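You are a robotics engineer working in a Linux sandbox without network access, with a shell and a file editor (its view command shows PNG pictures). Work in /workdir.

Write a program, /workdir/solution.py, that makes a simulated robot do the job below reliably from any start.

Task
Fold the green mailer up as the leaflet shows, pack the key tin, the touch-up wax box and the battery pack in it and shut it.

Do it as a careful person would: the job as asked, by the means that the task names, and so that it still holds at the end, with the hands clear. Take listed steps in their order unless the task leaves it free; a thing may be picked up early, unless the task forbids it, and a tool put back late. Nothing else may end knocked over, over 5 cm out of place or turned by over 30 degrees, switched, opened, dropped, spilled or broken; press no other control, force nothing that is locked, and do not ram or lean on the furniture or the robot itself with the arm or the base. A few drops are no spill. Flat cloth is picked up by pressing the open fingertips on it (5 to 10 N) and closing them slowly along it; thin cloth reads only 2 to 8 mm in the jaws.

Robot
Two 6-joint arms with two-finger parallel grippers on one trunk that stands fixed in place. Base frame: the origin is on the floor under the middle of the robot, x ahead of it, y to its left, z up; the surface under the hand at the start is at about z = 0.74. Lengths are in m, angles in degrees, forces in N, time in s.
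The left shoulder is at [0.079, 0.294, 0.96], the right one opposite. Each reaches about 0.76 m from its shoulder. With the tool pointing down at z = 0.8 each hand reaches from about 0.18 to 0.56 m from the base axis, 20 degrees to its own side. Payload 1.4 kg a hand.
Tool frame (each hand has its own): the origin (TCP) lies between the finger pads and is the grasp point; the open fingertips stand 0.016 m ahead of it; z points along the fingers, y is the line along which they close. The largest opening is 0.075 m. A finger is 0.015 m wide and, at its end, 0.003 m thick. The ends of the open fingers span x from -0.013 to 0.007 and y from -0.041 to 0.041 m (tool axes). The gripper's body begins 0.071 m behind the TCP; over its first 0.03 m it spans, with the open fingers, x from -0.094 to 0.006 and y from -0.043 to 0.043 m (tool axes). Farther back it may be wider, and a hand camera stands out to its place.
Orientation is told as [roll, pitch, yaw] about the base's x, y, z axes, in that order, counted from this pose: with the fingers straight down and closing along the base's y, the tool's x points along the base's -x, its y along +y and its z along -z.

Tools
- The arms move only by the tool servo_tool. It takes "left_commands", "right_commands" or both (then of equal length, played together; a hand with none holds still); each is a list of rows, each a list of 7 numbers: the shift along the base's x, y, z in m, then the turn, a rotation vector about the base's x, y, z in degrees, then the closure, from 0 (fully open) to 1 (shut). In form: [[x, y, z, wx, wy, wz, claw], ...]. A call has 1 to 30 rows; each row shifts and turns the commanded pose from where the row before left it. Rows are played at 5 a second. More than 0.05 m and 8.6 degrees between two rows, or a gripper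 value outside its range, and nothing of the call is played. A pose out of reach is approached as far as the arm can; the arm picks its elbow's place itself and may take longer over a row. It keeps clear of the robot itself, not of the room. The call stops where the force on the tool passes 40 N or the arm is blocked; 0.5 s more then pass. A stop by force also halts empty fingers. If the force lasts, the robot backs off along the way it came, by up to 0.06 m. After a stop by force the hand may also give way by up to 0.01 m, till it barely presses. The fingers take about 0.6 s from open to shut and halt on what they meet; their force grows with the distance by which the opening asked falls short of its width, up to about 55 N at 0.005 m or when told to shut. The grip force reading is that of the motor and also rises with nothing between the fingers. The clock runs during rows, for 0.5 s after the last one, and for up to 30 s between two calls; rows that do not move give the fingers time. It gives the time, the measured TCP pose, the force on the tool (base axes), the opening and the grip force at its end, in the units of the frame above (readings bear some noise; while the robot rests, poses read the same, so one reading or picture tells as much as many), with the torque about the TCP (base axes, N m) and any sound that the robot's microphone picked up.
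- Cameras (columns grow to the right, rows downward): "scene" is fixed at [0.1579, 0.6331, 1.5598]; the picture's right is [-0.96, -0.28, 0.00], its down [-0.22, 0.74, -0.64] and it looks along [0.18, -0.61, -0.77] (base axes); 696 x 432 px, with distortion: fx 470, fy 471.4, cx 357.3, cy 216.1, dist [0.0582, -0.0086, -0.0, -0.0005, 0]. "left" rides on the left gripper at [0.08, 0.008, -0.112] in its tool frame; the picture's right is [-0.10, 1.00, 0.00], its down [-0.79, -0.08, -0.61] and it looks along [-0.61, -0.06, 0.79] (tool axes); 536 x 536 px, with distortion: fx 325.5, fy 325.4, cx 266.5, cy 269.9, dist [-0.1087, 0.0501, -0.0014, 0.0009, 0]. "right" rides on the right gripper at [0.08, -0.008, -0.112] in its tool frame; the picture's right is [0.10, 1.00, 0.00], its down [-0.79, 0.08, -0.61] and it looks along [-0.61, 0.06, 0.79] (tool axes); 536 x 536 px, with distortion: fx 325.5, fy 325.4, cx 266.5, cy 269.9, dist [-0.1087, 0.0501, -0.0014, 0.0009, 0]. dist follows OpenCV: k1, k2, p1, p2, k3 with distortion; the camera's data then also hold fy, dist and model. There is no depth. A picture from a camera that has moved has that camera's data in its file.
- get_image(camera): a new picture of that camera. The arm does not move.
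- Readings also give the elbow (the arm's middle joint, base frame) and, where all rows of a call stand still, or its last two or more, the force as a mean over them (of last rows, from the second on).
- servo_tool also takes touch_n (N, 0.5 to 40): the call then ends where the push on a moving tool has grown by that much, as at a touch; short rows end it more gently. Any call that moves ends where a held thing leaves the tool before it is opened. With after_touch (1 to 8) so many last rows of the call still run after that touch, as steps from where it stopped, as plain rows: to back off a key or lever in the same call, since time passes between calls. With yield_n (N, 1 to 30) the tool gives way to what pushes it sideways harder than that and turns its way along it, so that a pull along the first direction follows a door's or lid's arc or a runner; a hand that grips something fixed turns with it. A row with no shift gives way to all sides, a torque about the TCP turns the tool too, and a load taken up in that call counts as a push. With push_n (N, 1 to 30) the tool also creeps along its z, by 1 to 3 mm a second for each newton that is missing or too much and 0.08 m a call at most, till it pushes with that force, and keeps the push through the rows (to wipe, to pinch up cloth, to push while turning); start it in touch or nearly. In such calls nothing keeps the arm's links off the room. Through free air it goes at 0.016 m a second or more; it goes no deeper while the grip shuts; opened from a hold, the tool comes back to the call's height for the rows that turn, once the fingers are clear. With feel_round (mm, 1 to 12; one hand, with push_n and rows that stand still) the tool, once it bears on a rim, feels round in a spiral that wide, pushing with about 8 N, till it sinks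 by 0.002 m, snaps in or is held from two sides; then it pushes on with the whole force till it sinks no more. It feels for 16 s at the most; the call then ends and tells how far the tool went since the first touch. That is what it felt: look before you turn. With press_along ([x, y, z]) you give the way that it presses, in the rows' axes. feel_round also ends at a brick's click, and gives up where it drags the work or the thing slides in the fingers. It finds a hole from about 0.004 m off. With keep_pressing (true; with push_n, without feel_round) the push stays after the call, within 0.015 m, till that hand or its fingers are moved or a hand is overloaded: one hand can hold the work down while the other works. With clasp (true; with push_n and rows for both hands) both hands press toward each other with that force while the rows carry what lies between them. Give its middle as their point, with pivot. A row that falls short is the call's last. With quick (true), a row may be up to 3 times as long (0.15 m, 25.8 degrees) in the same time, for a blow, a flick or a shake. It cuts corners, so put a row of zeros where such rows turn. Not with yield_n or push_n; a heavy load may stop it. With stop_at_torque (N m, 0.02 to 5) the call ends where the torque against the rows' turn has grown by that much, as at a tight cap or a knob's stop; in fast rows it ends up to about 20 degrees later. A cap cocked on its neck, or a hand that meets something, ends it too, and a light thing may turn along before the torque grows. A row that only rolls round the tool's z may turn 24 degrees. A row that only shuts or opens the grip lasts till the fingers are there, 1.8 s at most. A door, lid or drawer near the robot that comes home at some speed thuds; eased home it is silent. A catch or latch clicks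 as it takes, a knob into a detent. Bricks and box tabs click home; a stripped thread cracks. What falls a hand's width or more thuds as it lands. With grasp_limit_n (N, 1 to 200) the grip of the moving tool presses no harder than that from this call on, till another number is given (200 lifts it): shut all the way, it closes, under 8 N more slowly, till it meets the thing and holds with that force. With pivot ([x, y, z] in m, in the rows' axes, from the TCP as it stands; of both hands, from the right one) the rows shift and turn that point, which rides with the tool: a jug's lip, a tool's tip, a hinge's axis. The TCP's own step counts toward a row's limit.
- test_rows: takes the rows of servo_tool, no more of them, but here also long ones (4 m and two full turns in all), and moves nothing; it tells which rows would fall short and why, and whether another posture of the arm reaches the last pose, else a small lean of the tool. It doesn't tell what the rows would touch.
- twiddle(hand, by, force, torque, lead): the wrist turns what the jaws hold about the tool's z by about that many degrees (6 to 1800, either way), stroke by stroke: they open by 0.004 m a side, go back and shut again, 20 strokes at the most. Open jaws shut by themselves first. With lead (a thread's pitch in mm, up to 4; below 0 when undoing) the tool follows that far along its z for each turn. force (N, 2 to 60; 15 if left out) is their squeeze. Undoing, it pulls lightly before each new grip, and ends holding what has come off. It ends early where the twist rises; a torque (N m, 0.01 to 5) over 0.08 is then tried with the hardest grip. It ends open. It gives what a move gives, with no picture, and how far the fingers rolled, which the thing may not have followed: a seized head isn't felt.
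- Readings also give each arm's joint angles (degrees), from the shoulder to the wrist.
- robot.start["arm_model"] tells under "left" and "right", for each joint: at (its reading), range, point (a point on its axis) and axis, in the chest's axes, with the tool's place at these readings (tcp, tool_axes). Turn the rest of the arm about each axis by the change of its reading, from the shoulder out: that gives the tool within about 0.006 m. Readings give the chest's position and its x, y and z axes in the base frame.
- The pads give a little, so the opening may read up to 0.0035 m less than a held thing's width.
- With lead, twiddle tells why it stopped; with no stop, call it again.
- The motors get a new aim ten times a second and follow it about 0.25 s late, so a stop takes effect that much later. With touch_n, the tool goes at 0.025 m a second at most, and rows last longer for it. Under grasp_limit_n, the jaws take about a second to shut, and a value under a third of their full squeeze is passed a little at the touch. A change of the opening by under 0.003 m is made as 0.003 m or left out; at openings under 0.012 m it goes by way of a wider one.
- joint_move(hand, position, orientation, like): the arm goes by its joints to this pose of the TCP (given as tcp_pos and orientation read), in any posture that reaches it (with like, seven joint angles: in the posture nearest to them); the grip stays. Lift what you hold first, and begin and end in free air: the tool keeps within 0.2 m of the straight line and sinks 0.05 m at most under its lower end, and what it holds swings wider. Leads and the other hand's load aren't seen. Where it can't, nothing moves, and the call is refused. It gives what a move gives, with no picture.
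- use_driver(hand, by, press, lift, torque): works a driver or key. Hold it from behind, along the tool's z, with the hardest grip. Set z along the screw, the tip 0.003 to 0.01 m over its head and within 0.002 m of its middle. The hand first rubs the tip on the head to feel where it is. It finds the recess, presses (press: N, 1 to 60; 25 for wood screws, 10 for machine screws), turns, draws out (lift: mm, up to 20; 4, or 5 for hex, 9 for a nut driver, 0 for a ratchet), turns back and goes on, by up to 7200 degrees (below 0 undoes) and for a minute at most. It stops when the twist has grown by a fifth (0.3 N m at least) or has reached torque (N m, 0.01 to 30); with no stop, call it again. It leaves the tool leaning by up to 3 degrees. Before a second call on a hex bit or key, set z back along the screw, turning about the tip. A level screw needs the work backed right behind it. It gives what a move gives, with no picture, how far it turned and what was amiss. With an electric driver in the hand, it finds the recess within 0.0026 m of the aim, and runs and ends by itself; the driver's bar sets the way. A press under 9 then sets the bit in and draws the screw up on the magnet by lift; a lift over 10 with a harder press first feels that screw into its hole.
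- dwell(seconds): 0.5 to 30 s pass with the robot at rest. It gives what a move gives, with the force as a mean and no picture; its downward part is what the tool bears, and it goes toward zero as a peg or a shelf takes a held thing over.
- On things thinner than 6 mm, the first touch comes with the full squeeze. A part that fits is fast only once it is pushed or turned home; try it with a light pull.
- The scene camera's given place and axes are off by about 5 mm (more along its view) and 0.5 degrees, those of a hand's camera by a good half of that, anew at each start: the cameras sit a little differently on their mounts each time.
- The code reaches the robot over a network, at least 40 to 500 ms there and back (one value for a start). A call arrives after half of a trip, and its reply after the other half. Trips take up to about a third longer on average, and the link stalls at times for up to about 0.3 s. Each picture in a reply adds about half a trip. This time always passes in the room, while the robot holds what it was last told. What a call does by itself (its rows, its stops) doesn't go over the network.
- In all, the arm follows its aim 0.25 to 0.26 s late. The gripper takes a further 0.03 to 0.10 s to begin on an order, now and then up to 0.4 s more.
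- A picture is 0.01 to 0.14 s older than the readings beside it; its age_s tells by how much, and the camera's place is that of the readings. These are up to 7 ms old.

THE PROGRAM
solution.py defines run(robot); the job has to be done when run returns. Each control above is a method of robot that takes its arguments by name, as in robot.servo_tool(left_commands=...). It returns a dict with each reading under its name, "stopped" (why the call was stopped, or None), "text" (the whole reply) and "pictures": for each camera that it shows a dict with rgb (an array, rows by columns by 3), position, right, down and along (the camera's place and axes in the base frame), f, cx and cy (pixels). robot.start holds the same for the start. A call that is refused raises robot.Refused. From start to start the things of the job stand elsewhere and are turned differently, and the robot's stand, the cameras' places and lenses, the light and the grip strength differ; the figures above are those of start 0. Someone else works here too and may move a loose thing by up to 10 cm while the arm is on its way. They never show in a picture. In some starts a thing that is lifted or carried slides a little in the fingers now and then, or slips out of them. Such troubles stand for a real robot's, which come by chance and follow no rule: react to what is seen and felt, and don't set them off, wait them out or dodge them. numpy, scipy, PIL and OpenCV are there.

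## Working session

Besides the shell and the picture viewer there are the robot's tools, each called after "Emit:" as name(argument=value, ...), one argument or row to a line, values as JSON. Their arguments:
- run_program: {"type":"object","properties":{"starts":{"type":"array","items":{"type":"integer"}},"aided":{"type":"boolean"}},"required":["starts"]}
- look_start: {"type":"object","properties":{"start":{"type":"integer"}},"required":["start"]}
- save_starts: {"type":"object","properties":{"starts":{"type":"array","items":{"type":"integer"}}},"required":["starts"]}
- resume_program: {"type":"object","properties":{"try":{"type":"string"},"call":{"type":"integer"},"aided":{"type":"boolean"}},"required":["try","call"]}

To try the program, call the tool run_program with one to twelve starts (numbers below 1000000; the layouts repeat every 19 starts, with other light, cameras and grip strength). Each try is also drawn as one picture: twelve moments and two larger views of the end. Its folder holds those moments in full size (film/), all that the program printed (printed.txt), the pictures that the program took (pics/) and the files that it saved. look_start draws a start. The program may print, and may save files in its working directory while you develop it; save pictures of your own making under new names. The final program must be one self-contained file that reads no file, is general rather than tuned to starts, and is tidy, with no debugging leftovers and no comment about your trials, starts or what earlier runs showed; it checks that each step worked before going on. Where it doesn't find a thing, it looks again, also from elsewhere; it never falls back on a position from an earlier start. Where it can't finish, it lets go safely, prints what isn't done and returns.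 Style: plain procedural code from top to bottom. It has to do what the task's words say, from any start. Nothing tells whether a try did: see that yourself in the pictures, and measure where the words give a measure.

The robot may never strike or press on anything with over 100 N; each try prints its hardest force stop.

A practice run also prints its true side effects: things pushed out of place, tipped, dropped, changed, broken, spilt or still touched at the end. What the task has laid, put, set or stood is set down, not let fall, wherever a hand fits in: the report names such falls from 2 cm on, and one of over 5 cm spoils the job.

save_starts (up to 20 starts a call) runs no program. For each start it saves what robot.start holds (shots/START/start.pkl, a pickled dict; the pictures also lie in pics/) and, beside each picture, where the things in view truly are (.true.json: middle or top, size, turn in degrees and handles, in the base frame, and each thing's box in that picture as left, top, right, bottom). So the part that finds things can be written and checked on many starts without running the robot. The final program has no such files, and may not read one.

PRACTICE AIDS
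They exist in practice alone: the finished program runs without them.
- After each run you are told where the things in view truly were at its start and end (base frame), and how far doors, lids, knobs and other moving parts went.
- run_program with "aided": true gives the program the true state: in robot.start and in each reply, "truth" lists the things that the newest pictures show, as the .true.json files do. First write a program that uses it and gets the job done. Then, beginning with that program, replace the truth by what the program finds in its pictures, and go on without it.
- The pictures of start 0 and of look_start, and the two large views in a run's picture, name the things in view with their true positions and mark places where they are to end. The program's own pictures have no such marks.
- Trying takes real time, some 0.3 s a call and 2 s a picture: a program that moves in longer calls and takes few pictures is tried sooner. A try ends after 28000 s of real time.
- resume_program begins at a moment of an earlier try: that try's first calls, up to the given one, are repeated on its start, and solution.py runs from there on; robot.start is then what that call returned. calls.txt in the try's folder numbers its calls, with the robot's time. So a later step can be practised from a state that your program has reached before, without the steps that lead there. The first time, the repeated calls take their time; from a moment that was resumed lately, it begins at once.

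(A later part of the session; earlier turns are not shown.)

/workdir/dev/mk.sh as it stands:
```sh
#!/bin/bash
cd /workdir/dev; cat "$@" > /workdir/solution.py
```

```bash
cd /workdir; cat src/c_vision.py src/d_motion.py
```

```text
# ---------------------------------------------------------------- seeing the mailer

def read_pose(reply, h):
    R = Rotation.from_euler("xyz", reply[h + "_orientation"], degrees=True).as_matrix() @ DOWN
    return np.array(reply[h + "_tcp_pos"]) * 1000, R


def make_shot(reply, name):
    """A picture with its camera's data, its green parts and the arms' readings."""
    data = reply["pictures"][name]
    rgb = cv2.GaussianBlur(data["rgb"].astype(np.float32), (0, 0), 0.8)
    excess = rgb[..., 1] - rgb[..., 0]
    green = np.clip((excess / (rgb[..., 1] + rgb[..., 0] + 8) - 0.02) / 0.09, 0, 1) * (rgb[..., 1] > 0.97 * rgb[..., 2])
    shot = SimpleNamespace(
        name=name, rgb=rgb, excess=excess, green=green.astype(np.float32), lens=data,
        place=np.array(data["position"]) * 1000, axes=np.array([data["right"], data["down"], data["along"]]).T,
        q={h: arm_angles(h, *read_pose(S.reply, h))[0] for h in HANDS},
        gap={h: S.reply[h + "_finger_gap"] * 1000 for h in HANDS})
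    if name in HANDS:
        keep = sag_kept(name, shot.q[name])
        i = SAG[name]
        S.x[i] *= keep
        S.cov[i, :] *= keep
        S.cov[:, i] *= keep
        S.cov[i, i] += (1 - keep ** 2) * SAG_SPREAD ** 2 + 0.08 ** 2
        S.seen_at[name] = shot.q[name]
    shot.clear = clear_view(shot)
    return shot


def take(name):
    return make_shot(S.robot.get_image(camera=name), name)


def sag_kept(h, q):
    return np.exp(-np.linalg.norm((q - S.seen_at[h]) * [1, 1, 1, 1, 1, 0.5]) / 70)


def joint_error(h, q, x=None):
    x = S.x if x is None else x
    return x[OFFSET[h]] + x[SAG[h]] * sag_kept(h, q)


def twists(points, axes):
    return np.hstack([np.cross(points, axes), axes]) * RAD


def camera_of(shot, x):
    """The camera's true place and axes, and how each unknown moves it (as a twist)."""
    place, axes, moves = shot.place, shot.axes, np.zeros((len(x), 6))
    if shot.name in HANDS:
        h, q = shot.name, shot.q[shot.name]
        p0, R0 = arm_pose(h, q)
        p1, R1, points, joint_axes = arm_chain(h, q + joint_error(h, q, x))
        place, axes = p1 + R1 @ R0.T @ (place - p0), R1 @ R0.T @ axes
        moves[OFFSET[h]] = twists(points, joint_axes)
        moves[SAG[h]] = moves[OFFSET[h]] * sag_kept(h, q)
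    i = MOUNT[shot.name]
    place = place + axes @ x[i[3:]]
    moves[i[:3]], moves[i[3:], :3] = twists(place, axes.T), axes.T
    return place, axes @ turn(x[i[:3]]), moves


def project(shot, camera, points):
    local = (points - camera[0]) @ camera[1]
    u, v = (local[..., k] / np.maximum(local[..., 2], 1) for k in (0, 1))
    k1, k2, p1, p2, k3 = shot.lens["dist"]
    r2 = np.minimum(u * u + v * v, 2.0)
    scale = 1 + r2 * (k1 + r2 * (k2 + r2 * k3))
    return np.stack([shot.lens["f"] * (u * scale + 2 * p1 * u * v + p2 * (r2 + 2 * u * u)) + shot.lens["cx"],
                     shot.lens["fy"] * (v * scale + 2 * p2 * u * v + p1 * (r2 + 2 * v * v)) + shot.lens["cy"]], -1)


def sample(image, pixels):
    pixels = np.clip(pixels, -9, 9999).astype(np.float32)
    flat = pixels.reshape(len(pixels), -1, 2)
    return cv2.remap(image, flat[..., 0], flat[..., 1], cv2.INTER_LINEAR).reshape(pixels.shape[:-1] + image.shape[2:])


def clear_view(shot):
    """1 where neither arm covers the picture."""
    camera = camera_of(shot, S.x)
    mask = np.ones(shot.green.shape, np.uint8)
    for h in HANDS:
        parts = arm_parts(h, shot.q[h] + joint_error(h, shot.q[h]), shot.gap[h])
        for part in parts[:4] if h == shot.name else parts:
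            part = part[(part - camera[0]) @ camera[1][:, 2] > 25]
            if len(part) > 2:
                cv2.fillConvexPoly(mask, cv2.convexHull(np.clip(project(shot, camera, part), -3e3, 3e3).astype(np.int32)), 0)
    return cv2.erode(mask, np.ones((11, 11), np.uint8), borderValue=0).astype(np.float32)


def visible_edges(shot, x, panels):
    """The outline marks of these panels at which the camera should see the green end: pixel, outward direction,
    panel, and how each unknown shifts them along that direction."""
    camera = camera_of(shot, x)
    frames = list(panel_frames(x).values())
    origins, axes = np.array([f[0] for f in frames]), np.array([f[1] for f in frames])
    folded = np.r_[True, x[3:19] > 40]
    use = np.flatnonzero(panels[MARK_PANEL] & folded[MARK_HINGE])
    panel, R, cut = MARK_PANEL[use], axes[MARK_PANEL[use]], MARK_HINGE[use] == 0
    points = origins[panel] + np.einsum("nij,nj->ni", R[:, :, :2], MARK_AT[use])
    out = np.einsum("nij,nj->ni", R[:, :, :2], MARK_OUT[use])
    rays = camera[0] - points
    distance = np.linalg.norm(rays, axis=1)
    facing = (rays * R[:, :, 2]).sum(1) / distance
    points = points + HALF_CARD * np.sign(facing)[:, None] * R[:, :, 2]
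    pixels = project(shot, camera, points)
    good = (np.abs(facing) > 0.15) & (-rays @ camera[1][:, 2] > 40) & (cut | (facing < 0))
    if good.any():
        good &= sample(shot.clear, pixels) > 0.9
    tan_edge = cut & ((rays * out).sum(1) * CARD * shot.lens["f"] / distance ** 2 > 1.3)
    beyond = points + out * (2.5 / np.maximum(np.abs(facing), 0.4))[:, None]
    for i, outline in enumerate(OUTLINES):
        b = (camera[0] - origins[i]) @ axes[i]
        for behind, a in enumerate(((points - origins[i]) @ axes[i], (beyond - origins[i]) @ axes[i])):
            share = a[:, 2] / (a[:, 2] - b[2] + 1e-9)
            hit = (share < 1) & (panel != i) & inside((a + (b - a) * share[:, None])[:, :2], outline, -1.5)
            good &= ~(hit & ~tan_edge) if behind else ~(hit & (share > 0))
    points, pixels, out, panel, normal = points[good], pixels[good], out[good], panel[good], R[good, :, 2]
    slopes = np.stack([project(shot, camera, points + 0.1 * e) - pixels for e in np.eye(3)], -1) * 10
    across = np.einsum("nij,nj->ni", slopes, np.cross(normal, out))[:, ::-1] * [1, -1]
    across *= (np.sign(np.einsum("ni,nij,nj->n", across, slopes, out)) / (np.linalg.norm(across, axis=1) + 1e-9))[:, None]
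    g = np.einsum("ni,nij->nj", across, slopes)
    lines = np.hstack([g, np.cross(points, g)])
    J = -lines @ camera[2].T
    J[:, :2] = g[:, :2]
    J[:, 2] = lines @ twists(origins[:1], axes[:1, :, 2])[0]
    for i, name in enumerate(NAMES[1:], 1):
        _, point, axis, _ = PANELS[name]
        hinge = twists(origins[i] + axes[i] @ vec(*point, 0), axes[i] @ vec(*axis, 0))
        J[:, ANGLE[name]] = lines @ hinge * CARRIES[i, panel]
    return pixels, across, panel, J


def edge_profile(shot, pixels, across, reach):
    """How much the picture looks like green ending, at each whole pixel from -reach to reach across the edges."""
    path = pixels[:, None] + across[:, None] * np.arange(-reach - 3, reach + 4)[:, None]
    green, excess, clear = sample(shot.green, path), sample(shot.excess, path), sample(shot.clear, path)
    drop = np.minimum(green[:, :-6], green[:, 1:-5]) - np.minimum(green[:, 4:-2], green[:, 5:-1])
    return np.maximum(drop, 0) * clear[:, 3:-3], excess[:, 2:-4] - excess[:, 4:-2]


def read_edges(shots, x, panels, reach):
    """The profiles of the edges in all the pictures, with their panels and how each unknown shifts them."""
    parts = []
    for shot in shots:
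        pixels, across, panel, J = visible_edges(shot, x, panels)
        if len(J):
            parts.append((*edge_profile(shot, pixels, across, reach), panel, J))
    empty = np.zeros((0, 2 * reach + 1))
    return [np.concatenate(part) for part in zip((empty, empty, np.zeros(0, int), np.zeros((0, len(x)))), *parts)]


def search_edges(shots, panels, reach=70):
    """The best start for a fit among all estimates that the present uncertainty allows."""
    profile, _, _, J = read_edges(shots, S.x, panels, reach)
    if len(J) < 8:
        return S.x
    values, vectors = np.linalg.eigh(S.cov)
    root = vectors * np.sqrt(np.maximum(values, 0))
    _, sizes, ways = np.linalg.svd(J @ root, full_matrices=False)
    root = root @ ways[:max(1, (sizes > 0.15 * np.sqrt(len(J))).sum())].T
    shifts = J @ root
    width = np.median(np.linalg.norm(shifts, axis=1))
    tries, rng = np.zeros((1, root.shape[1])), np.random.default_rng(0)
    for spread in (1.2, 0.6, 0.35, 0.2, 0.12, 0.07, 0.04):
        blur = max(1.0, 0.35 * spread * width)
        score = np.minimum(ndimage.gaussian_filter1d(profile, blur, axis=1) * max(1, 0.6 * blur), 1)
        score[:, [0, -1]] = 0
        tries = np.vstack([tries, tries[rng.integers(len(tries), size=1500)] + rng.normal(0, spread, (1500, root.shape[1]))])
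        at = np.clip(np.rint(tries @ shifts.T).astype(int) + reach, 0, 2 * reach)
        total = score[np.arange(len(J)), at].sum(1) - 0.8 * (tries ** 2).sum(1)
        tries = tries[np.argsort(-total)[:25]]
    return S.x + root @ tries[0]


def fit_edges(shots, panels, x):
    """Fits the estimate to the edges of these panels, beginning at x. Gives it with its covariance, how many marks
    of each panel were found and were to be seen, and its merit."""
    prior, fit = np.linalg.inv(S.cov + 1e-9 * np.eye(len(x))), None
    for reach in (9, 6, 4, 3):
        profile, slope, panel, J = read_edges(shots, x, panels, reach)
        if len(J) < 8:
            return SimpleNamespace(x=S.x.copy(), cov=S.cov, found=np.zeros(len(NAMES)), shown=np.zeros(len(NAMES)), merit=0)
        rows, steps = np.arange(len(J)), np.arange(-reach, reach + 1)
        k = np.clip((slope * (profile > 0.45) * np.exp(-0.7 * (steps / reach) ** 2)).argmax(1), 1, 2 * reach - 1)
        before, peak, after = slope[rows, k - 1], slope[rows, k], slope[rows, k + 1]
        found = (profile[rows, k] > 0.45) & (peak >= np.maximum(before, after)) & (peak > 2)
        miss = steps[k] + (after - before) / (2 * np.maximum(2 * peak - before - after, 1e-3)) * found
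        step = np.zeros(len(x))
        for _ in range(4):
            weight = found / (1 + ((miss - J @ step) / (0.35 * reach)) ** 2) / 1.6 ** 2
            information = prior + J.T @ (J * weight[:, None])
            step = np.linalg.solve(information, J.T @ (weight * miss) - prior @ (x - S.x))
        x = x + step
    found &= np.abs(miss - J @ step) < 2
    return SimpleNamespace(x=x, cov=np.linalg.inv(information), found=np.bincount(panel, found, len(NAMES)),
                           shown=np.bincount(panel, None, len(NAMES)),
                           merit=(found - 0.25).sum() - 0.6 * (x - S.x) @ prior @ (x - S.x))


def scan_hinge(shots, x, name, panels):
    """Sets a hinge in x to the angle at which the pictures show most of the edges that it carries."""
    i, carried = ANGLE[name], panels & CARRIES[NAMES.index(name)]
    spread, scores = np.sqrt(S.cov[i, i]), []
    values = np.arange(max(S.x[i] - 3 * spread, -35), min(S.x[i] + 3 * spread, 125), 2.0)
    for x[i] in values:
        scores.append((read_edges(shots, x, carried, 2)[0].max(1) - 0.35).sum() - 1.2 * ((x[i] - S.x[i]) / spread) ** 2)
    x[i] = values[np.argmax(scores)] if scores else S.x[i]


def fit_all(shots):
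    """Fits of the whole mailer: one made at once, and one hinge by hinge from the parts that are known best."""
    whole = np.ones(len(NAMES), bool)
    unsure = [i for i in range(1, len(NAMES)) if S.cov[2 + i, 2 + i] > 3 ** 2]
    starts = [search_edges(shots, whole)]
    if unsure:
        sure = ~CARRIES[unsure].any(0)
        starts.append(fit_edges(shots, sure, search_edges(shots, sure)).x)
        for k, i in enumerate(unsure):
            scan_hinge(shots, starts[1], NAMES[i], ~CARRIES[unsure[k + 1:]].any(0))
    return [fit_edges(shots, whole, x) for x in starts]


def track(shots):
    """Brings the estimate up to date with pictures, also where the mailer has moved more than it should have.
    Tells which share of the edges was found."""
    cov, fits = S.cov, []
    for shift, yaw, doubt in ((0, 0, 0), (10, 3, 5), (35, 8, 14)):
        S.cov = cov.copy()
        may_have_moved(shift, yaw)
        fits += [(fit.merit * (1 - doubt / 60) - doubt, fit) for fit in fit_all(shots)]
        best = max(fits, key=lambda entry: entry[0])[1]
        if best.found.sum() > (0.6 if shift else 0.72) * (best.shown.sum() + 9):
            break
    S.x, S.cov, S.found, S.shown = best.x, best.cov, best.found, best.shown
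    return (S.found.sum() + 10) / (S.shown.sum() + 20)


def look(name):
    return track([take(name)])


def confirm(h):
    """Looks with a hand that is about to touch the mailer."""
    before = S.x[PLACE].copy()
    if look(h) < 0.25 or np.linalg.norm(S.x[:2] - before[:2]) > 35:
        raise Trouble("the mailer is not where it was")


def correct(J, miss, spread):
    gain = S.cov @ J.T @ np.linalg.inv(J @ S.cov @ J.T + np.eye(len(miss)) * spread ** 2)
    S.x, S.cov = S.x + gain @ miss, S.cov - gain @ J @ S.cov


# ---------------------------------------------------------------- moving

STIFFNESS = vec(5200, 5200, 4000, 330, 300, 170)


def begin(robot):
    S.robot, S.reply = robot, robot.start
    S.aim = {h: read_pose(robot.start, h) for h in HANDS}
    S.gap = {h: OPENING for h in HANDS}
    S.clicks, S.carried = 0, None
    begin_estimate()


def pad(sign, gap):
    """The end of one finger's pad, in the tool's frame."""
    return vec(0, sign * gap / 2, 16)


def at(point, R, tip=TIP):
    """The TCP pose that puts a point of the tool at a point of the mailer's frame."""
    origin, axes = mailer_frame()
    return origin + axes @ (np.asarray(point, float) - R @ tip), axes @ R


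def pushing(h, point, R, force, tip=TIP):
    """The pose to ask of the soft joints, so that the tool stands at the point and pushes with this force."""
    p, R = at(point, R, tip)
    q, spare = arm_angles(h, p, R)
    if spare < -3:
        raise Trouble("a place is out of the %s hand's reach" % h)
    _, _, points, axes = arm_chain(h, q)
    return arm_pose(h, q + np.cross(axes, p + R @ tip - points) @ mailer_frame()[1] @ force / STIFFNESS)


def true_pose(h):
    q = arm_angles(h, *read_pose(S.reply, h))[0]
    return arm_pose(h, q + joint_error(h, q))


def tip_place(h, tip=TIP):
    """Where a point of the tool is, in the mailer's frame."""
    p, R = true_pose(h)
    return in_mailer_frame(p + R @ tip)


def aim_for(h, pose):
    q = arm_angles(h, *pose)[0]
    q, spare = arm_angles(h, *arm_pose(h, q - joint_error(h, q)))
    if spare < 0.5 or arm_angles(h, *pose)[1] < -3:
        raise Trouble("a place is out of the %s hand's reach" % h)
    return arm_pose(h, q)


def ease(h, pose, gap=OPENING):
    """How far a pose is from the end of the arm's range, and from the plate on the robot's chest."""
    q, spare = arm_angles(h, *pose)
    points = np.vstack(arm_parts(h, q, gap)[:5])
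    plate = np.hypot(np.maximum(points[:, 0] - 165, 0), np.maximum(np.abs(points[:, 2] - 822) - 23, 0)).min()
    return min(spare, plate - 22)


def leaned(h, pose, tip=TIP):
    """The pose with the tool leaning about its tip, as far as the arm needs to reach there with ease."""
    p, R = pose
    point = p + R @ tip
    axis = unit(np.cross(point - [60, 300 * SIDE[h], 0], [0, 0, 1]))
    for lean in range(0, 70, 3):
        tilted = turn(axis * lean) @ R
        if arm_angles(h, point - tilted @ tip, tilted)[1] > 9:
            return point - tilted @ tip, tilted
    return pose


def line(h, poses, step=30.0):
    """Rows along straight lines through the poses. A pose may carry the jaws' gap as a third item."""
    rows = [(*S.aim[h], S.gap[h])]
    for pose in poses:
        rows += steps(rows[-1], (*aim_for(h, pose[:2]), pose[2] if len(pose) > 2 else rows[-1][2]), step)
    return rows[1:]


def arc(h, pose, gap=None):
    """Rows along which all joints turn evenly to the pose."""
    q0, q1 = arm_angles(h, *S.aim[h])[0], arm_angles(h, *aim_for(h, pose))[0]
    fine = [arm_pose(h, q0 + (q1 - q0) * k / 8) for k in range(9)]
    count = int(8 * max(max(np.linalg.norm(a[0] - b[0]) / 40, np.linalg.norm(turn_of(a[1] @ b[1].T)) / 8)
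                        for a, b in zip(fine, fine[1:]))) + 1
    return [(*arm_pose(h, q0 + (q1 - q0) * k / count), S.gap[h] if gap is None else gap) for k in range(1, count + 1)]


def steps(start, end, step=45.0, swivel=8.0):
    """Rows along the straight line between two poses with their gaps."""
    (p0, R0, gap0), (p1, R1, gap1) = start, end
    w = turn_of(R1 @ R0.T)
    count = int(max(np.linalg.norm(p1 - p0) / step, np.linalg.norm(w) / swivel)) + 1
    return [(p0 + (p1 - p0) * k, turn(w * k) @ R0, gap0 + (gap1 - gap0) * k) for k in np.arange(1, count + 1) / count]


def play(paths, **options):
    """Plays rows for one hand or both. Tells whether all of them were played. Card that slips between the
    jaws stops a call like a lost thing; unless a thing is carried, the rows then go on."""
    while any(paths.values()):
        count, commands = min(30, max(len(rows) for rows in paths.values())), {}
        for h, rows in paths.items():
            commands[h + "_commands"] = []
            for p1, R1, gap in (rows + [rows[-1]] * count)[:count]:
                p0, R0 = S.aim[h]
                row = [*(p1 - p0) / 1000, *turn_of(R1 @ R0.T), np.clip(1 - gap / OPENING, 0, 1)]
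                commands[h + "_commands"].append([float(value) for value in row])
                S.aim[h], S.gap[h] = (p1, R1), gap
        S.reply = S.robot.servo_tool(**commands, **options)
        stop = S.reply["stopped"] or ""
        S.clicks += str(S.reply.get("heard")).count("click")
        if stop or any("out of reach" in key for key in S.reply):
            for h in HANDS if "force" in stop else paths:
                S.aim[h] = read_pose(S.reply, h)
            if "left the tool" not in stop or S.carried:
                return False
            row = re.search(r"row (\d+)", stop)
            done = int(row.group(1)) - 1 if row else count - 1
            paths = {h: rows[min(done, len(rows) - 1):] for h, rows in paths.items()}
            paths = {h: steps((*S.aim[h], rows[0][2]), rows[0]) + rows[1:] for h, rows in paths.items()}
        elif all(len(rows) <= count for rows in paths.values()):
            break
        else:
            paths = {h: rows[min(count, len(rows) - 1):] for h, rows in paths.items()}
    return True


def glide(h, poses, step=30.0, **options):
    return play({h: line(h, poses, step)}, **options)


def swing(h, pose, gap=None):
    """Moves through free air. A hand that ends far from its aim has had its aim reset by a stop, and goes on."""
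    done = play({h: arc(h, pose, gap)})
    if not done or np.linalg.norm(read_pose(S.reply, h)[0] - S.aim[h][0]) > 9:
        S.aim[h] = read_pose(S.reply, h)
        done = play({h: arc(h, pose, gap)})
    return done


def set_gap(h, gap, **options):
    return play({h: [(*S.aim[h], gap)]}, **options)


def sided(h, R):
    """A pose of the left hand, as it is for the left hand or mirrored for the right one."""
    mirror = np.diag([1.0, SIDE[h], 1.0])
    return mirror @ R @ mirror


def far_pose(h):
    """A pose in which the arm leaves the scene camera a free view."""
    return (vec(225, 530, 990), rz(25) @ DOWN) if h == "left" else (vec(290, -420, 960), rz(10) @ DOWN)


def rest_pose(h):
    """A pose above the mailer from which the hand's camera sees all of it."""
    place = vec(np.clip(S.x[0] - 45, 300, 400), np.clip(S.x[1], -100, 100) + 125 * SIDE[h], 990)
    return place, sided(h, rz(-30) @ ry(-15) @ DOWN)


def rest(*hands):
    play({h: arc(h, rest_pose(h)) for h in hands})
```

```bash
cd /workdir; cat src/e_find.py; cat src/mk.sh; cat src/x_dev.py
```

```text
# ---------------------------------------------------------------- finding the mailer, the hands and the things

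def placed(points, places):
    """The points of a body that lies on the table, for each of these places (x, y and yaw)."""
    c, s = np.cos(places[:, 2:] * RAD), np.sin(places[:, 2:] * RAD)
    x, y, z = np.moveaxis(points, -1, 0)
    return np.stack([places[:, :1] + c * x - s * y, places[:, 1:2] + s * x + c * y, TABLE + z + 0 * c], -1)


def shown_at(shots, images, points):
    """Sums over the pictures of the values at the points, and of how well the points are in view."""
    total = cover = 0
    for shot, image in zip(shots, images):
        camera = camera_of(shot, S.x)
        rays, pixels = points - camera[0], project(shot, camera, points)
        clear = sample(shot.clear, pixels) * (rays @ camera[1][:, 2] > 0.6 * np.linalg.norm(rays, axis=-1))
        total, cover = total + sample(image, pixels) * clear, cover + clear
    return total, cover


def best_place(score, middle, spread, count):
    """Searches ever more narrowly for the place with the highest score."""
    rng = np.random.default_rng(0)
    tries = middle + rng.uniform(-1, 1, (count, 3)) * spread
    for step in (12, 7, 4, 2, 1, 0):
        scores = score(tries)
        best = tries[np.argsort(-scores)[:12]]
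        tries = np.vstack([best, best[rng.integers(12, size=250)] + rng.normal(0, step, (250, 3))])
    return best[0], scores.max()


def match_mailer(shots, middle, spread):
    """The place at which the mailer, folded as it is, covers the most green, and how well it does."""
    points = in_mailer_frame(card_points(S.x, 27))

    def score(places):
        total, cover = shown_at(shots, [2 * shot.green - 1 for shot in shots], placed(points, places))
        return (total / np.maximum(cover, 1)).mean(1)

    return best_place(score, middle, spread, 8000)


def side_view(h, x, y):
    return leaned(h, (vec(x, y * SIDE[h], 950), sided(h, rz(-25) @ ry(-10) @ DOWN)))


def wide_views():
    """Ever more pictures of the table: the scene with the arms out of the way, then from the hands."""
    play({h: arc(h, far_pose(h), OPENING) for h in HANDS})
    S.views = shots = [take("scene")]
    yield shots
    for x, y in ((430, 260), (560, 220), (330, 120)):
        play({h: arc(h, side_view(h, x, y)) for h in HANDS})
        shots += [take(h) for h in HANDS]
        yield shots


def find_mailer(middle, spread):
    for shots in wide_views():
        S.x[PLACE], share = match_mailer(shots, middle, spread)
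        may_have_moved(12, 4)
        if share > 0.6 and track(shots[:1] + shots[1:][-2:]) > 0.45:
            return
    raise Trouble("the mailer was not found")


def survey(unsure=None):
    """Looks at the mailer with both hands from above, and searches for it if it isn't where it should be."""
    rest(*HANDS)
    may_have_moved(3, 1)
    if track([take(h) for h in HANDS], unsure) < 0.4:
        find_mailer(S.x[PLACE].copy(), vec(150, 150, 50))
        rest(*HANDS)
        track([take(h) for h in HANDS], unsure)


def find_fingertips(shot):
    """Corrects the camera's place on its mount from where the open fingertips show against the green card."""
    h = shot.name
    p, R = arm_pose(h, shot.q[h] + joint_error(h, shot.q[h]))
    camera, rows, misses = camera_of(shot, S.x), [], []
    for s in (1, -1):
        tip = p + R @ [6, s * (shot.gap[h] / 2 + 2), 16]
        pixel = project(shot, camera, tip)
        along = unit(pixel - project(shot, camera, tip - R @ [0, 5 * s * 0.3, 5]))
        a, b = np.meshgrid(np.arange(-26, 18, 0.25), np.arange(-22, 22, 0.25), indexing="ij")
        window = pixel + a[..., None] * along + b[..., None] * vec(along[1], -along[0])
        excess = sample(shot.excess, window)
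        card = np.median(excess[-20:])
        labels = ndimage.label(excess < (card + np.percentile(excess[:40], 10)) / 2)[0]
        finger = labels == np.argmax(np.bincount(labels[0], minlength=2)[1:]) + 1
        if np.median(sample(shot.green, window)[-20:]) < 0.8 or not finger.any() or a[finger].max() > 16:
            return False
        seen = window[finger & (a > a[finger].max() - 2)].mean(0)
        slopes = np.stack([project(shot, camera, tip + 0.1 * e) - pixel for e in np.eye(3)], -1) * 10
        J = np.zeros((2, len(S.x)))
        J[:, MOUNT[h]] = -np.hstack([slopes, np.cross(tip, slopes)]) @ camera[2][MOUNT[h]].T
        rows.append(J)
        misses.append(seen - pixel)
    correct(np.vstack(rows), np.concatenate(misses), 0.7)
    return True


def learn_arm(h):
    """Looks at the flat blank from several postures, which shows the errors of the arm's readings."""
    s = SIDE[h]
    middle = vec(np.clip(S.x[0], 300, 390), S.x[1], TABLE)
    for shift, R in (((20, 80, 170), rz(-30) @ ry(-5)), ((0, 80, 120), rz(-80) @ ry(-5)),
                     ((30, 60, 130), rz(-50) @ ry(5) @ rx(-20)), ((10, 60, 100), rz(-50) @ ry(-20) @ rx(15)),
                     ((40, 30, 100), rz(10))):
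        swing(h, leaned(h, (middle + vec(*shift) * [1, s, 1], sided(h, R @ DOWN))), OPENING)
        look(h)
    for x in (0, 15, 30):
        swing(h, leaned(h, (vec(np.clip(S.x[0], 285, 420) + x, S.x[1], TABLE + 60), sided(h, rz(-20) @ ry(-8) @ DOWN))))
        shot = take(h)
        found = find_fingertips(shot)
        track([shot])
        if found:
            break
    swing(h, far_pose(h))


def thing_colours(shot):
    """How much more red, and how much more yellow, each pixel is than the table."""
    logs = np.log(shot.rgb + 14)
    tints = np.stack([logs[..., 0] - logs[..., 1], logs[..., 1] - logs[..., 2]], -1)
    table = (shot.clear > 0) & (shot.green < 0.2) & (shot.rgb[..., 1] > 50) & (shot.rgb[..., 1] < 235)
    a, b = np.moveaxis(tints - (np.median(tints[table], axis=0) if table.any() else 0), -1, 0)
    maps = {"red": np.clip((a - b - 0.06) / 0.11, 0, 1) * (a > -0.12),
            "yellow": np.clip((b - np.abs(a) - 0.06) / 0.14, 0, 1) * (1 - shot.green)}
    return {colour: ndimage.grey_closing(image.astype(np.float32), 7 if shot.name in HANDS else 3) for colour, image in maps.items()}


def match_outline(shots, images, size, near):
    """The place near this one at which a block of this size covers the colour best, and how well it does.
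    Its sides count for much, since glare can hide the colour of its top."""
    half, share = vec(*size[:2]) / 2, np.linspace(-0.85, 0.85, 6)
    out = np.repeat([[1, 0], [-1, 0], [0, 1], [0, -1]], len(share), 0)
    edge = out + np.abs(out[:, ::-1]) * np.tile(share, 4)[:, None]
    rim, length = edge * half, np.abs(out[:, ::-1]) @ half

    def score(places):
        sums = np.zeros((3, 2, len(places)))
        for shot, image in zip(shots, images):
            eye = camera_of(shot, S.x)[0] - placed(np.c_[rim, 0 * length], places)
            yaw = np.arctan2(out[:, 1], out[:, 0]) + places[:, 2:] * RAD
            facing = (np.cos(yaw) * eye[..., 0] + np.sin(yaw) * eye[..., 1]) / np.linalg.norm(eye, axis=-1)
            side, top = np.clip(4 * facing - 0.5, 0, 1) * length / 20, size[2] + 0 * facing
            for part, ring, height, weight in (
                    (0, rim, top / 4, side), (0, rim, top * 0.7, side), (1, rim / 2, top, 1), (1, rim - 2.5 * out, top, 1),
                    (2, rim + 3 * out, top * (facing < 0), 1), (2, rim + 9 * out, top * (facing < 0), 1)):
                points = placed(np.dstack([np.broadcast_to(ring, (*yaw.shape, 2)), height]), places)
                sums[part] += (np.array(shown_at([shot], [image], points)) * weight).sum(2)
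        sides, top, around = sums[:, 0] / np.maximum(sums[:, 1], [[6], [36], [24]])
        sides = np.where(sums[0, 1] < 6, np.maximum(sides, top), sides)
        return 0.45 * sides + 0.55 * top - 1.5 * around

    return best_place(score, vec(*near, 0), vec(16, 16, 90), 700)


def spot_thing(shots, thing, middle, reach, enough):
    """Looks round the middle for the thing's colour, and takes the patch that has its outline rather than that
    of another thing. Tells whether there is one."""
    images = [thing_colours(shot)[thing.colour] for shot in shots]
    xs, ys = (np.arange(m - reach, m + reach + 1, 5.0) for m in middle[:2])
    grid = np.stack([*np.meshgrid(xs, ys, indexing="ij"), np.full((len(xs), len(ys)), TABLE + 10)], -1)
    total, cover = shown_at(shots, images, grid)
    colour = total / np.maximum(cover, 1)
    patches = ndimage.gaussian_filter(colour, 2.5) - ndimage.gaussian_filter(colour, 7)
    patches *= (patches == ndimage.maximum_filter(patches, 7)) & (np.abs(grid[..., 0] - 480) < 320) & (np.abs(grid[..., 1]) < 480)
    best = enough
    for i in np.argsort(-patches.ravel())[:min(4, (patches > 0.08).sum())]:
        fits = [(*match_outline(shots, images, size, grid.reshape(-1, 3)[i, :2]), size, other)
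                for other in S.things if other.colour == thing.colour for size in other.ways_to_lie]
        place, score, size, which = max(fits, key=lambda fit: fit[1] - 0.004 * fit[2][2])
        note(thing, fits)
        if which is thing and score > best:
            best, thing.place, thing.size = score, place, size
    return best > enough


def find_things(things):
    for shots in wide_views():
        things = [thing for thing in things if not spot_thing(shots, thing, vec(450, 0), 480, 0.62)]
        if not things:
            return
    raise Trouble("the %s was not found" % things[0].name)
#!/bin/bash
# mk.sh experiment.py : development build;  mk.sh : final build
cd /workdir/src
if [ -n "$1" ]; then cat [a-w]_*.py x_dev.py "$@" > /workdir/solution.py; else cat [a-w]_*.py z_run.py > /workdir/solution.py; fi


# ---------------------------------------------------------------- development only
import pickle, os
np.set_printoptions(precision=2,suppress=True,linewidth=190)
TN={'front wall':'front','back wall':'back','lid':'lid','tuck flap':'flap'}
for a in HANDS:
    for k,v in {'front ear':'front ear','back ear':'back ear','outer wall':'outer','wall top':'top','inner wall':'inner','lid wing':'wing'}.items(): TN[a+' '+k]=a+' '+v
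def short(n): return n if ' ' not in n else n[0].upper()+''.join(w[0] for w in n.split()[1:]) if 'ear' in n else n[0].upper()+n.split()[1][:3]
def overlay(shot,scale=1):
    im=(255*(np.clip(shot.rgb,0,255)/255)**.75*(.6+.4*shot.clear[...,None])).astype(np.uint8)
    im=cv2.resize(im,None,fx=scale,fy=scale)
    px,ac,pan,J=visible_edges(shot,S.x,np.ones(len(NAMES),bool))
    if len(px):
        ok=edge_profile(shot,px,ac,1)[0].max(1)>.45
        for p,o in zip(px,ok): cv2.circle(im,tuple(np.rint((p+.5)*scale-.5).astype(int)),1,(255,255,0) if o else (255,0,0),-1)
    return im if shot.name=='scene' else im[::-1,::-1][int(100*scale):]
def save(n): pickle.dump({k:v for k,v in S.__dict__.items() if k not in('robot','views')},open(n+'.pkl','wb'))
def load(robot,f):
    S.__dict__.update(pickle.load(open('/workdir/runs/'+f+'.pkl','rb'))); S.robot=robot; S.reply=robot.start
    for h in HANDS:
        if not getattr(DEV,'dry',0) and np.linalg.norm(read_pose(S.reply,h)[0]-S.aim[h][0])>6: S.aim[h]=read_pose(S.reply,h)
    S.clicks=0; S.__dict__.setdefault('carried',None)
    if 'gap' not in S.__dict__: S.gap={h:75*(1-S.grip[h]) for h in HANDS}
DEV=SimpleNamespace(log=[],n=0,truth={},quiet=False,pics=True,cheat=False,last={})
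_make,_track,_play=make_shot,track,play
def make_shot(reply,name):
    DEV.truth={t['name']:t for t in reply.get('truth',[])}; DEV.reply=reply
    shot=_make(reply,name); shot.truth=DEV.truth; return shot
def track(shots):
    unsure=[n for n in NAMES[1:] if S.cov[ANGLE[n],ANGLE[n]]>15**2]
    x0=S.x.copy(); c0=S.cov.copy(); h=shots[0].name
    tip=lambda: tip_place(h) if h in HANDS else S.x[:3].copy()
    a=tip(); q=_track(shots); DEV.n+=1; truth={}
    for shot in shots: truth.update(shot.truth)
    T={TN[n[13:]]:t['now'] for n,t in truth.items() if n[13:] in TN and 'now' in t}; m=truth.get('green mailer')
    txt=' '.join(f"{short(n)}={angle(n):.0f}"+(f"/{T[n]:.0f}" if n in T and abs(T[n]-angle(n))>1.5 else '') for n in NAMES[1:] if n in T and (abs(T[n]-x0[ANGLE[n]])>3.5 or abs(angle(n)-x0[ANGLE[n]])>3.5 or n in(unsure or{})) or n not in T and n in (unsure or {}))
    if not DEV.quiet: print(f" #{DEV.n} {''.join(s.name[0] for s in shots)} t{S.reply['time']:.0f} {S.found.sum():.0f}/{S.shown.sum():.0f} d{np.round(tip()-a).astype(int)} box{np.round(S.x[:3]).astype(int)}"+(f" T[{m['centre'][0]*1000:.0f} {m['centre'][1]*1000:.0f} {m['yaw']+90:.0f}]"+(f" tilt{m['tilt']}" if m['tilt'] else '') if m else ''),txt)
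    if DEV.cheat:
        for n,v in T.items(): expect(n,v,1.5)
    if DEV.pics:
        cv2.imwrite(f'o{DEV.n:03d}.jpg',np.hstack([cv2.resize(im,(im.shape[1]*432//im.shape[0],432)) for im in map(overlay,shots)])[...,::-1])
        pickle.dump((x0,c0,dict(S.seen_at),{k:v for k,v in S.reply.items() if k!='pictures'},[(s.name,s.lens,s.q,s.gap) for s in shots],unsure,truth),open(f'o{DEV.n:03d}.pkl','wb'))
    return q
def play(paths,**o):
    ok=_play(paths,**o); r=S.reply
    if ok and DEV.pics: DEV.log.append((dict(S.aim),{k:v for k,v in r.items() if k not in('pictures','truth','text')})); pickle.dump(DEV.log,open('log.pkl','wb'))
    extra={k:v for k,v in r.items() if k not in S.robot.start and k not in('truth',) and 'allow a turn' not in k and 'mean force' not in k and 'so far' not in k and 'stopped in' not in k}
    if not ok or extra: print(' !!',r['time'],str(r['stopped'])[:70],str(extra)[:160])
    return ok
def say(h,tip=TIP,tag=''):
    p,R=S.aim[h]; q=arm_angles(h,p,R)[0]; p,R=arm_pose(h,q+joint_error(h,q)); o,A=mailer_frame()
    print(f"  {tag} {h[0]} t{S.reply['time']:.0f} aim{np.round(A.T@(p+R@tip-o),1)} at{np.round(tip_place(h,tip),1)} F{np.round(A.T@S.reply[h+'_contact_force'],0)} gap{S.reply[h+'_finger_gap']*1000:.1f}")
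def peek(*cams,tag=''):
    T={}
    for c in cams: T.update({t['name']:t for t in S.robot.get_image(camera=c).get('truth',[])})
    m=T.get('green mailer',{})
    if DEV.cheat and tag=='set':
        for n,t in T.items():
            if n[13:] in TN and 'now' in t: expect(TN[n[13:]],t['now'],1.5)
    now={short(TN[n[13:]]):t['now'] for n,t in sorted(T.items()) if n[13:] in TN and 'now' in t}
    if m: now.update(x=m['centre'][0]*1000,y=m['centre'][1]*1000,yaw=m['yaw']+90,tilt=m['tilt'])
    new={k:v for k,v in now.items() if abs(v-DEV.last.get(k,0))>1.5}; DEV.last.update(new)
    print('  TRUE',tag,' '.join(f"{k}={v:.0f}" for k,v in new.items()))
_save=save
def save(n): _save(n); print('SAVED',n,S.calls)
class Counted:
    def __init__(s,r): s.r=r; s.start=r.start; s.Refused=r.Refused
    def __getattr__(s,k):
        def f(**a): S.calls+=1; return getattr(s.r,k)(**a)
        return f
_begin,_load=begin,load
def begin(robot): _begin(robot); S.robot=Counted(robot); S.calls=0
def load(robot,f,calls=None):
    _load(robot,f); S.robot=Counted(robot)
    if calls: S.calls=calls

import builtins
def print(*a,**k):
    if getattr(DEV,'dry',0) or not DEV.pics or not os.path.isdir('/workdir/src') and 0: return builtins.print(*a,**k)
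    with open('log.txt','a') as f: builtins.print(*a,**k,file=f)
def stage(aim):
    print('== DONE',aim,'t',S.reply['time'],'call',S.calls); _save('c%d'%S.calls) if DEV.pics else 0
def note(thing,fits):
    t=DEV.truth.get(thing.name); p=max(fits,key=lambda f:f[1])
    if p[1]>.45 and p[3] is thing: print('   ',thing.name[:3],np.round(p[0]).astype(int),' '.join(f'{f[1]:.2f}' for f in fits),*([np.round([t['centre'][0]*1000,t['centre'][1]*1000,t['yaw']]).astype(int)] if t else []))
```

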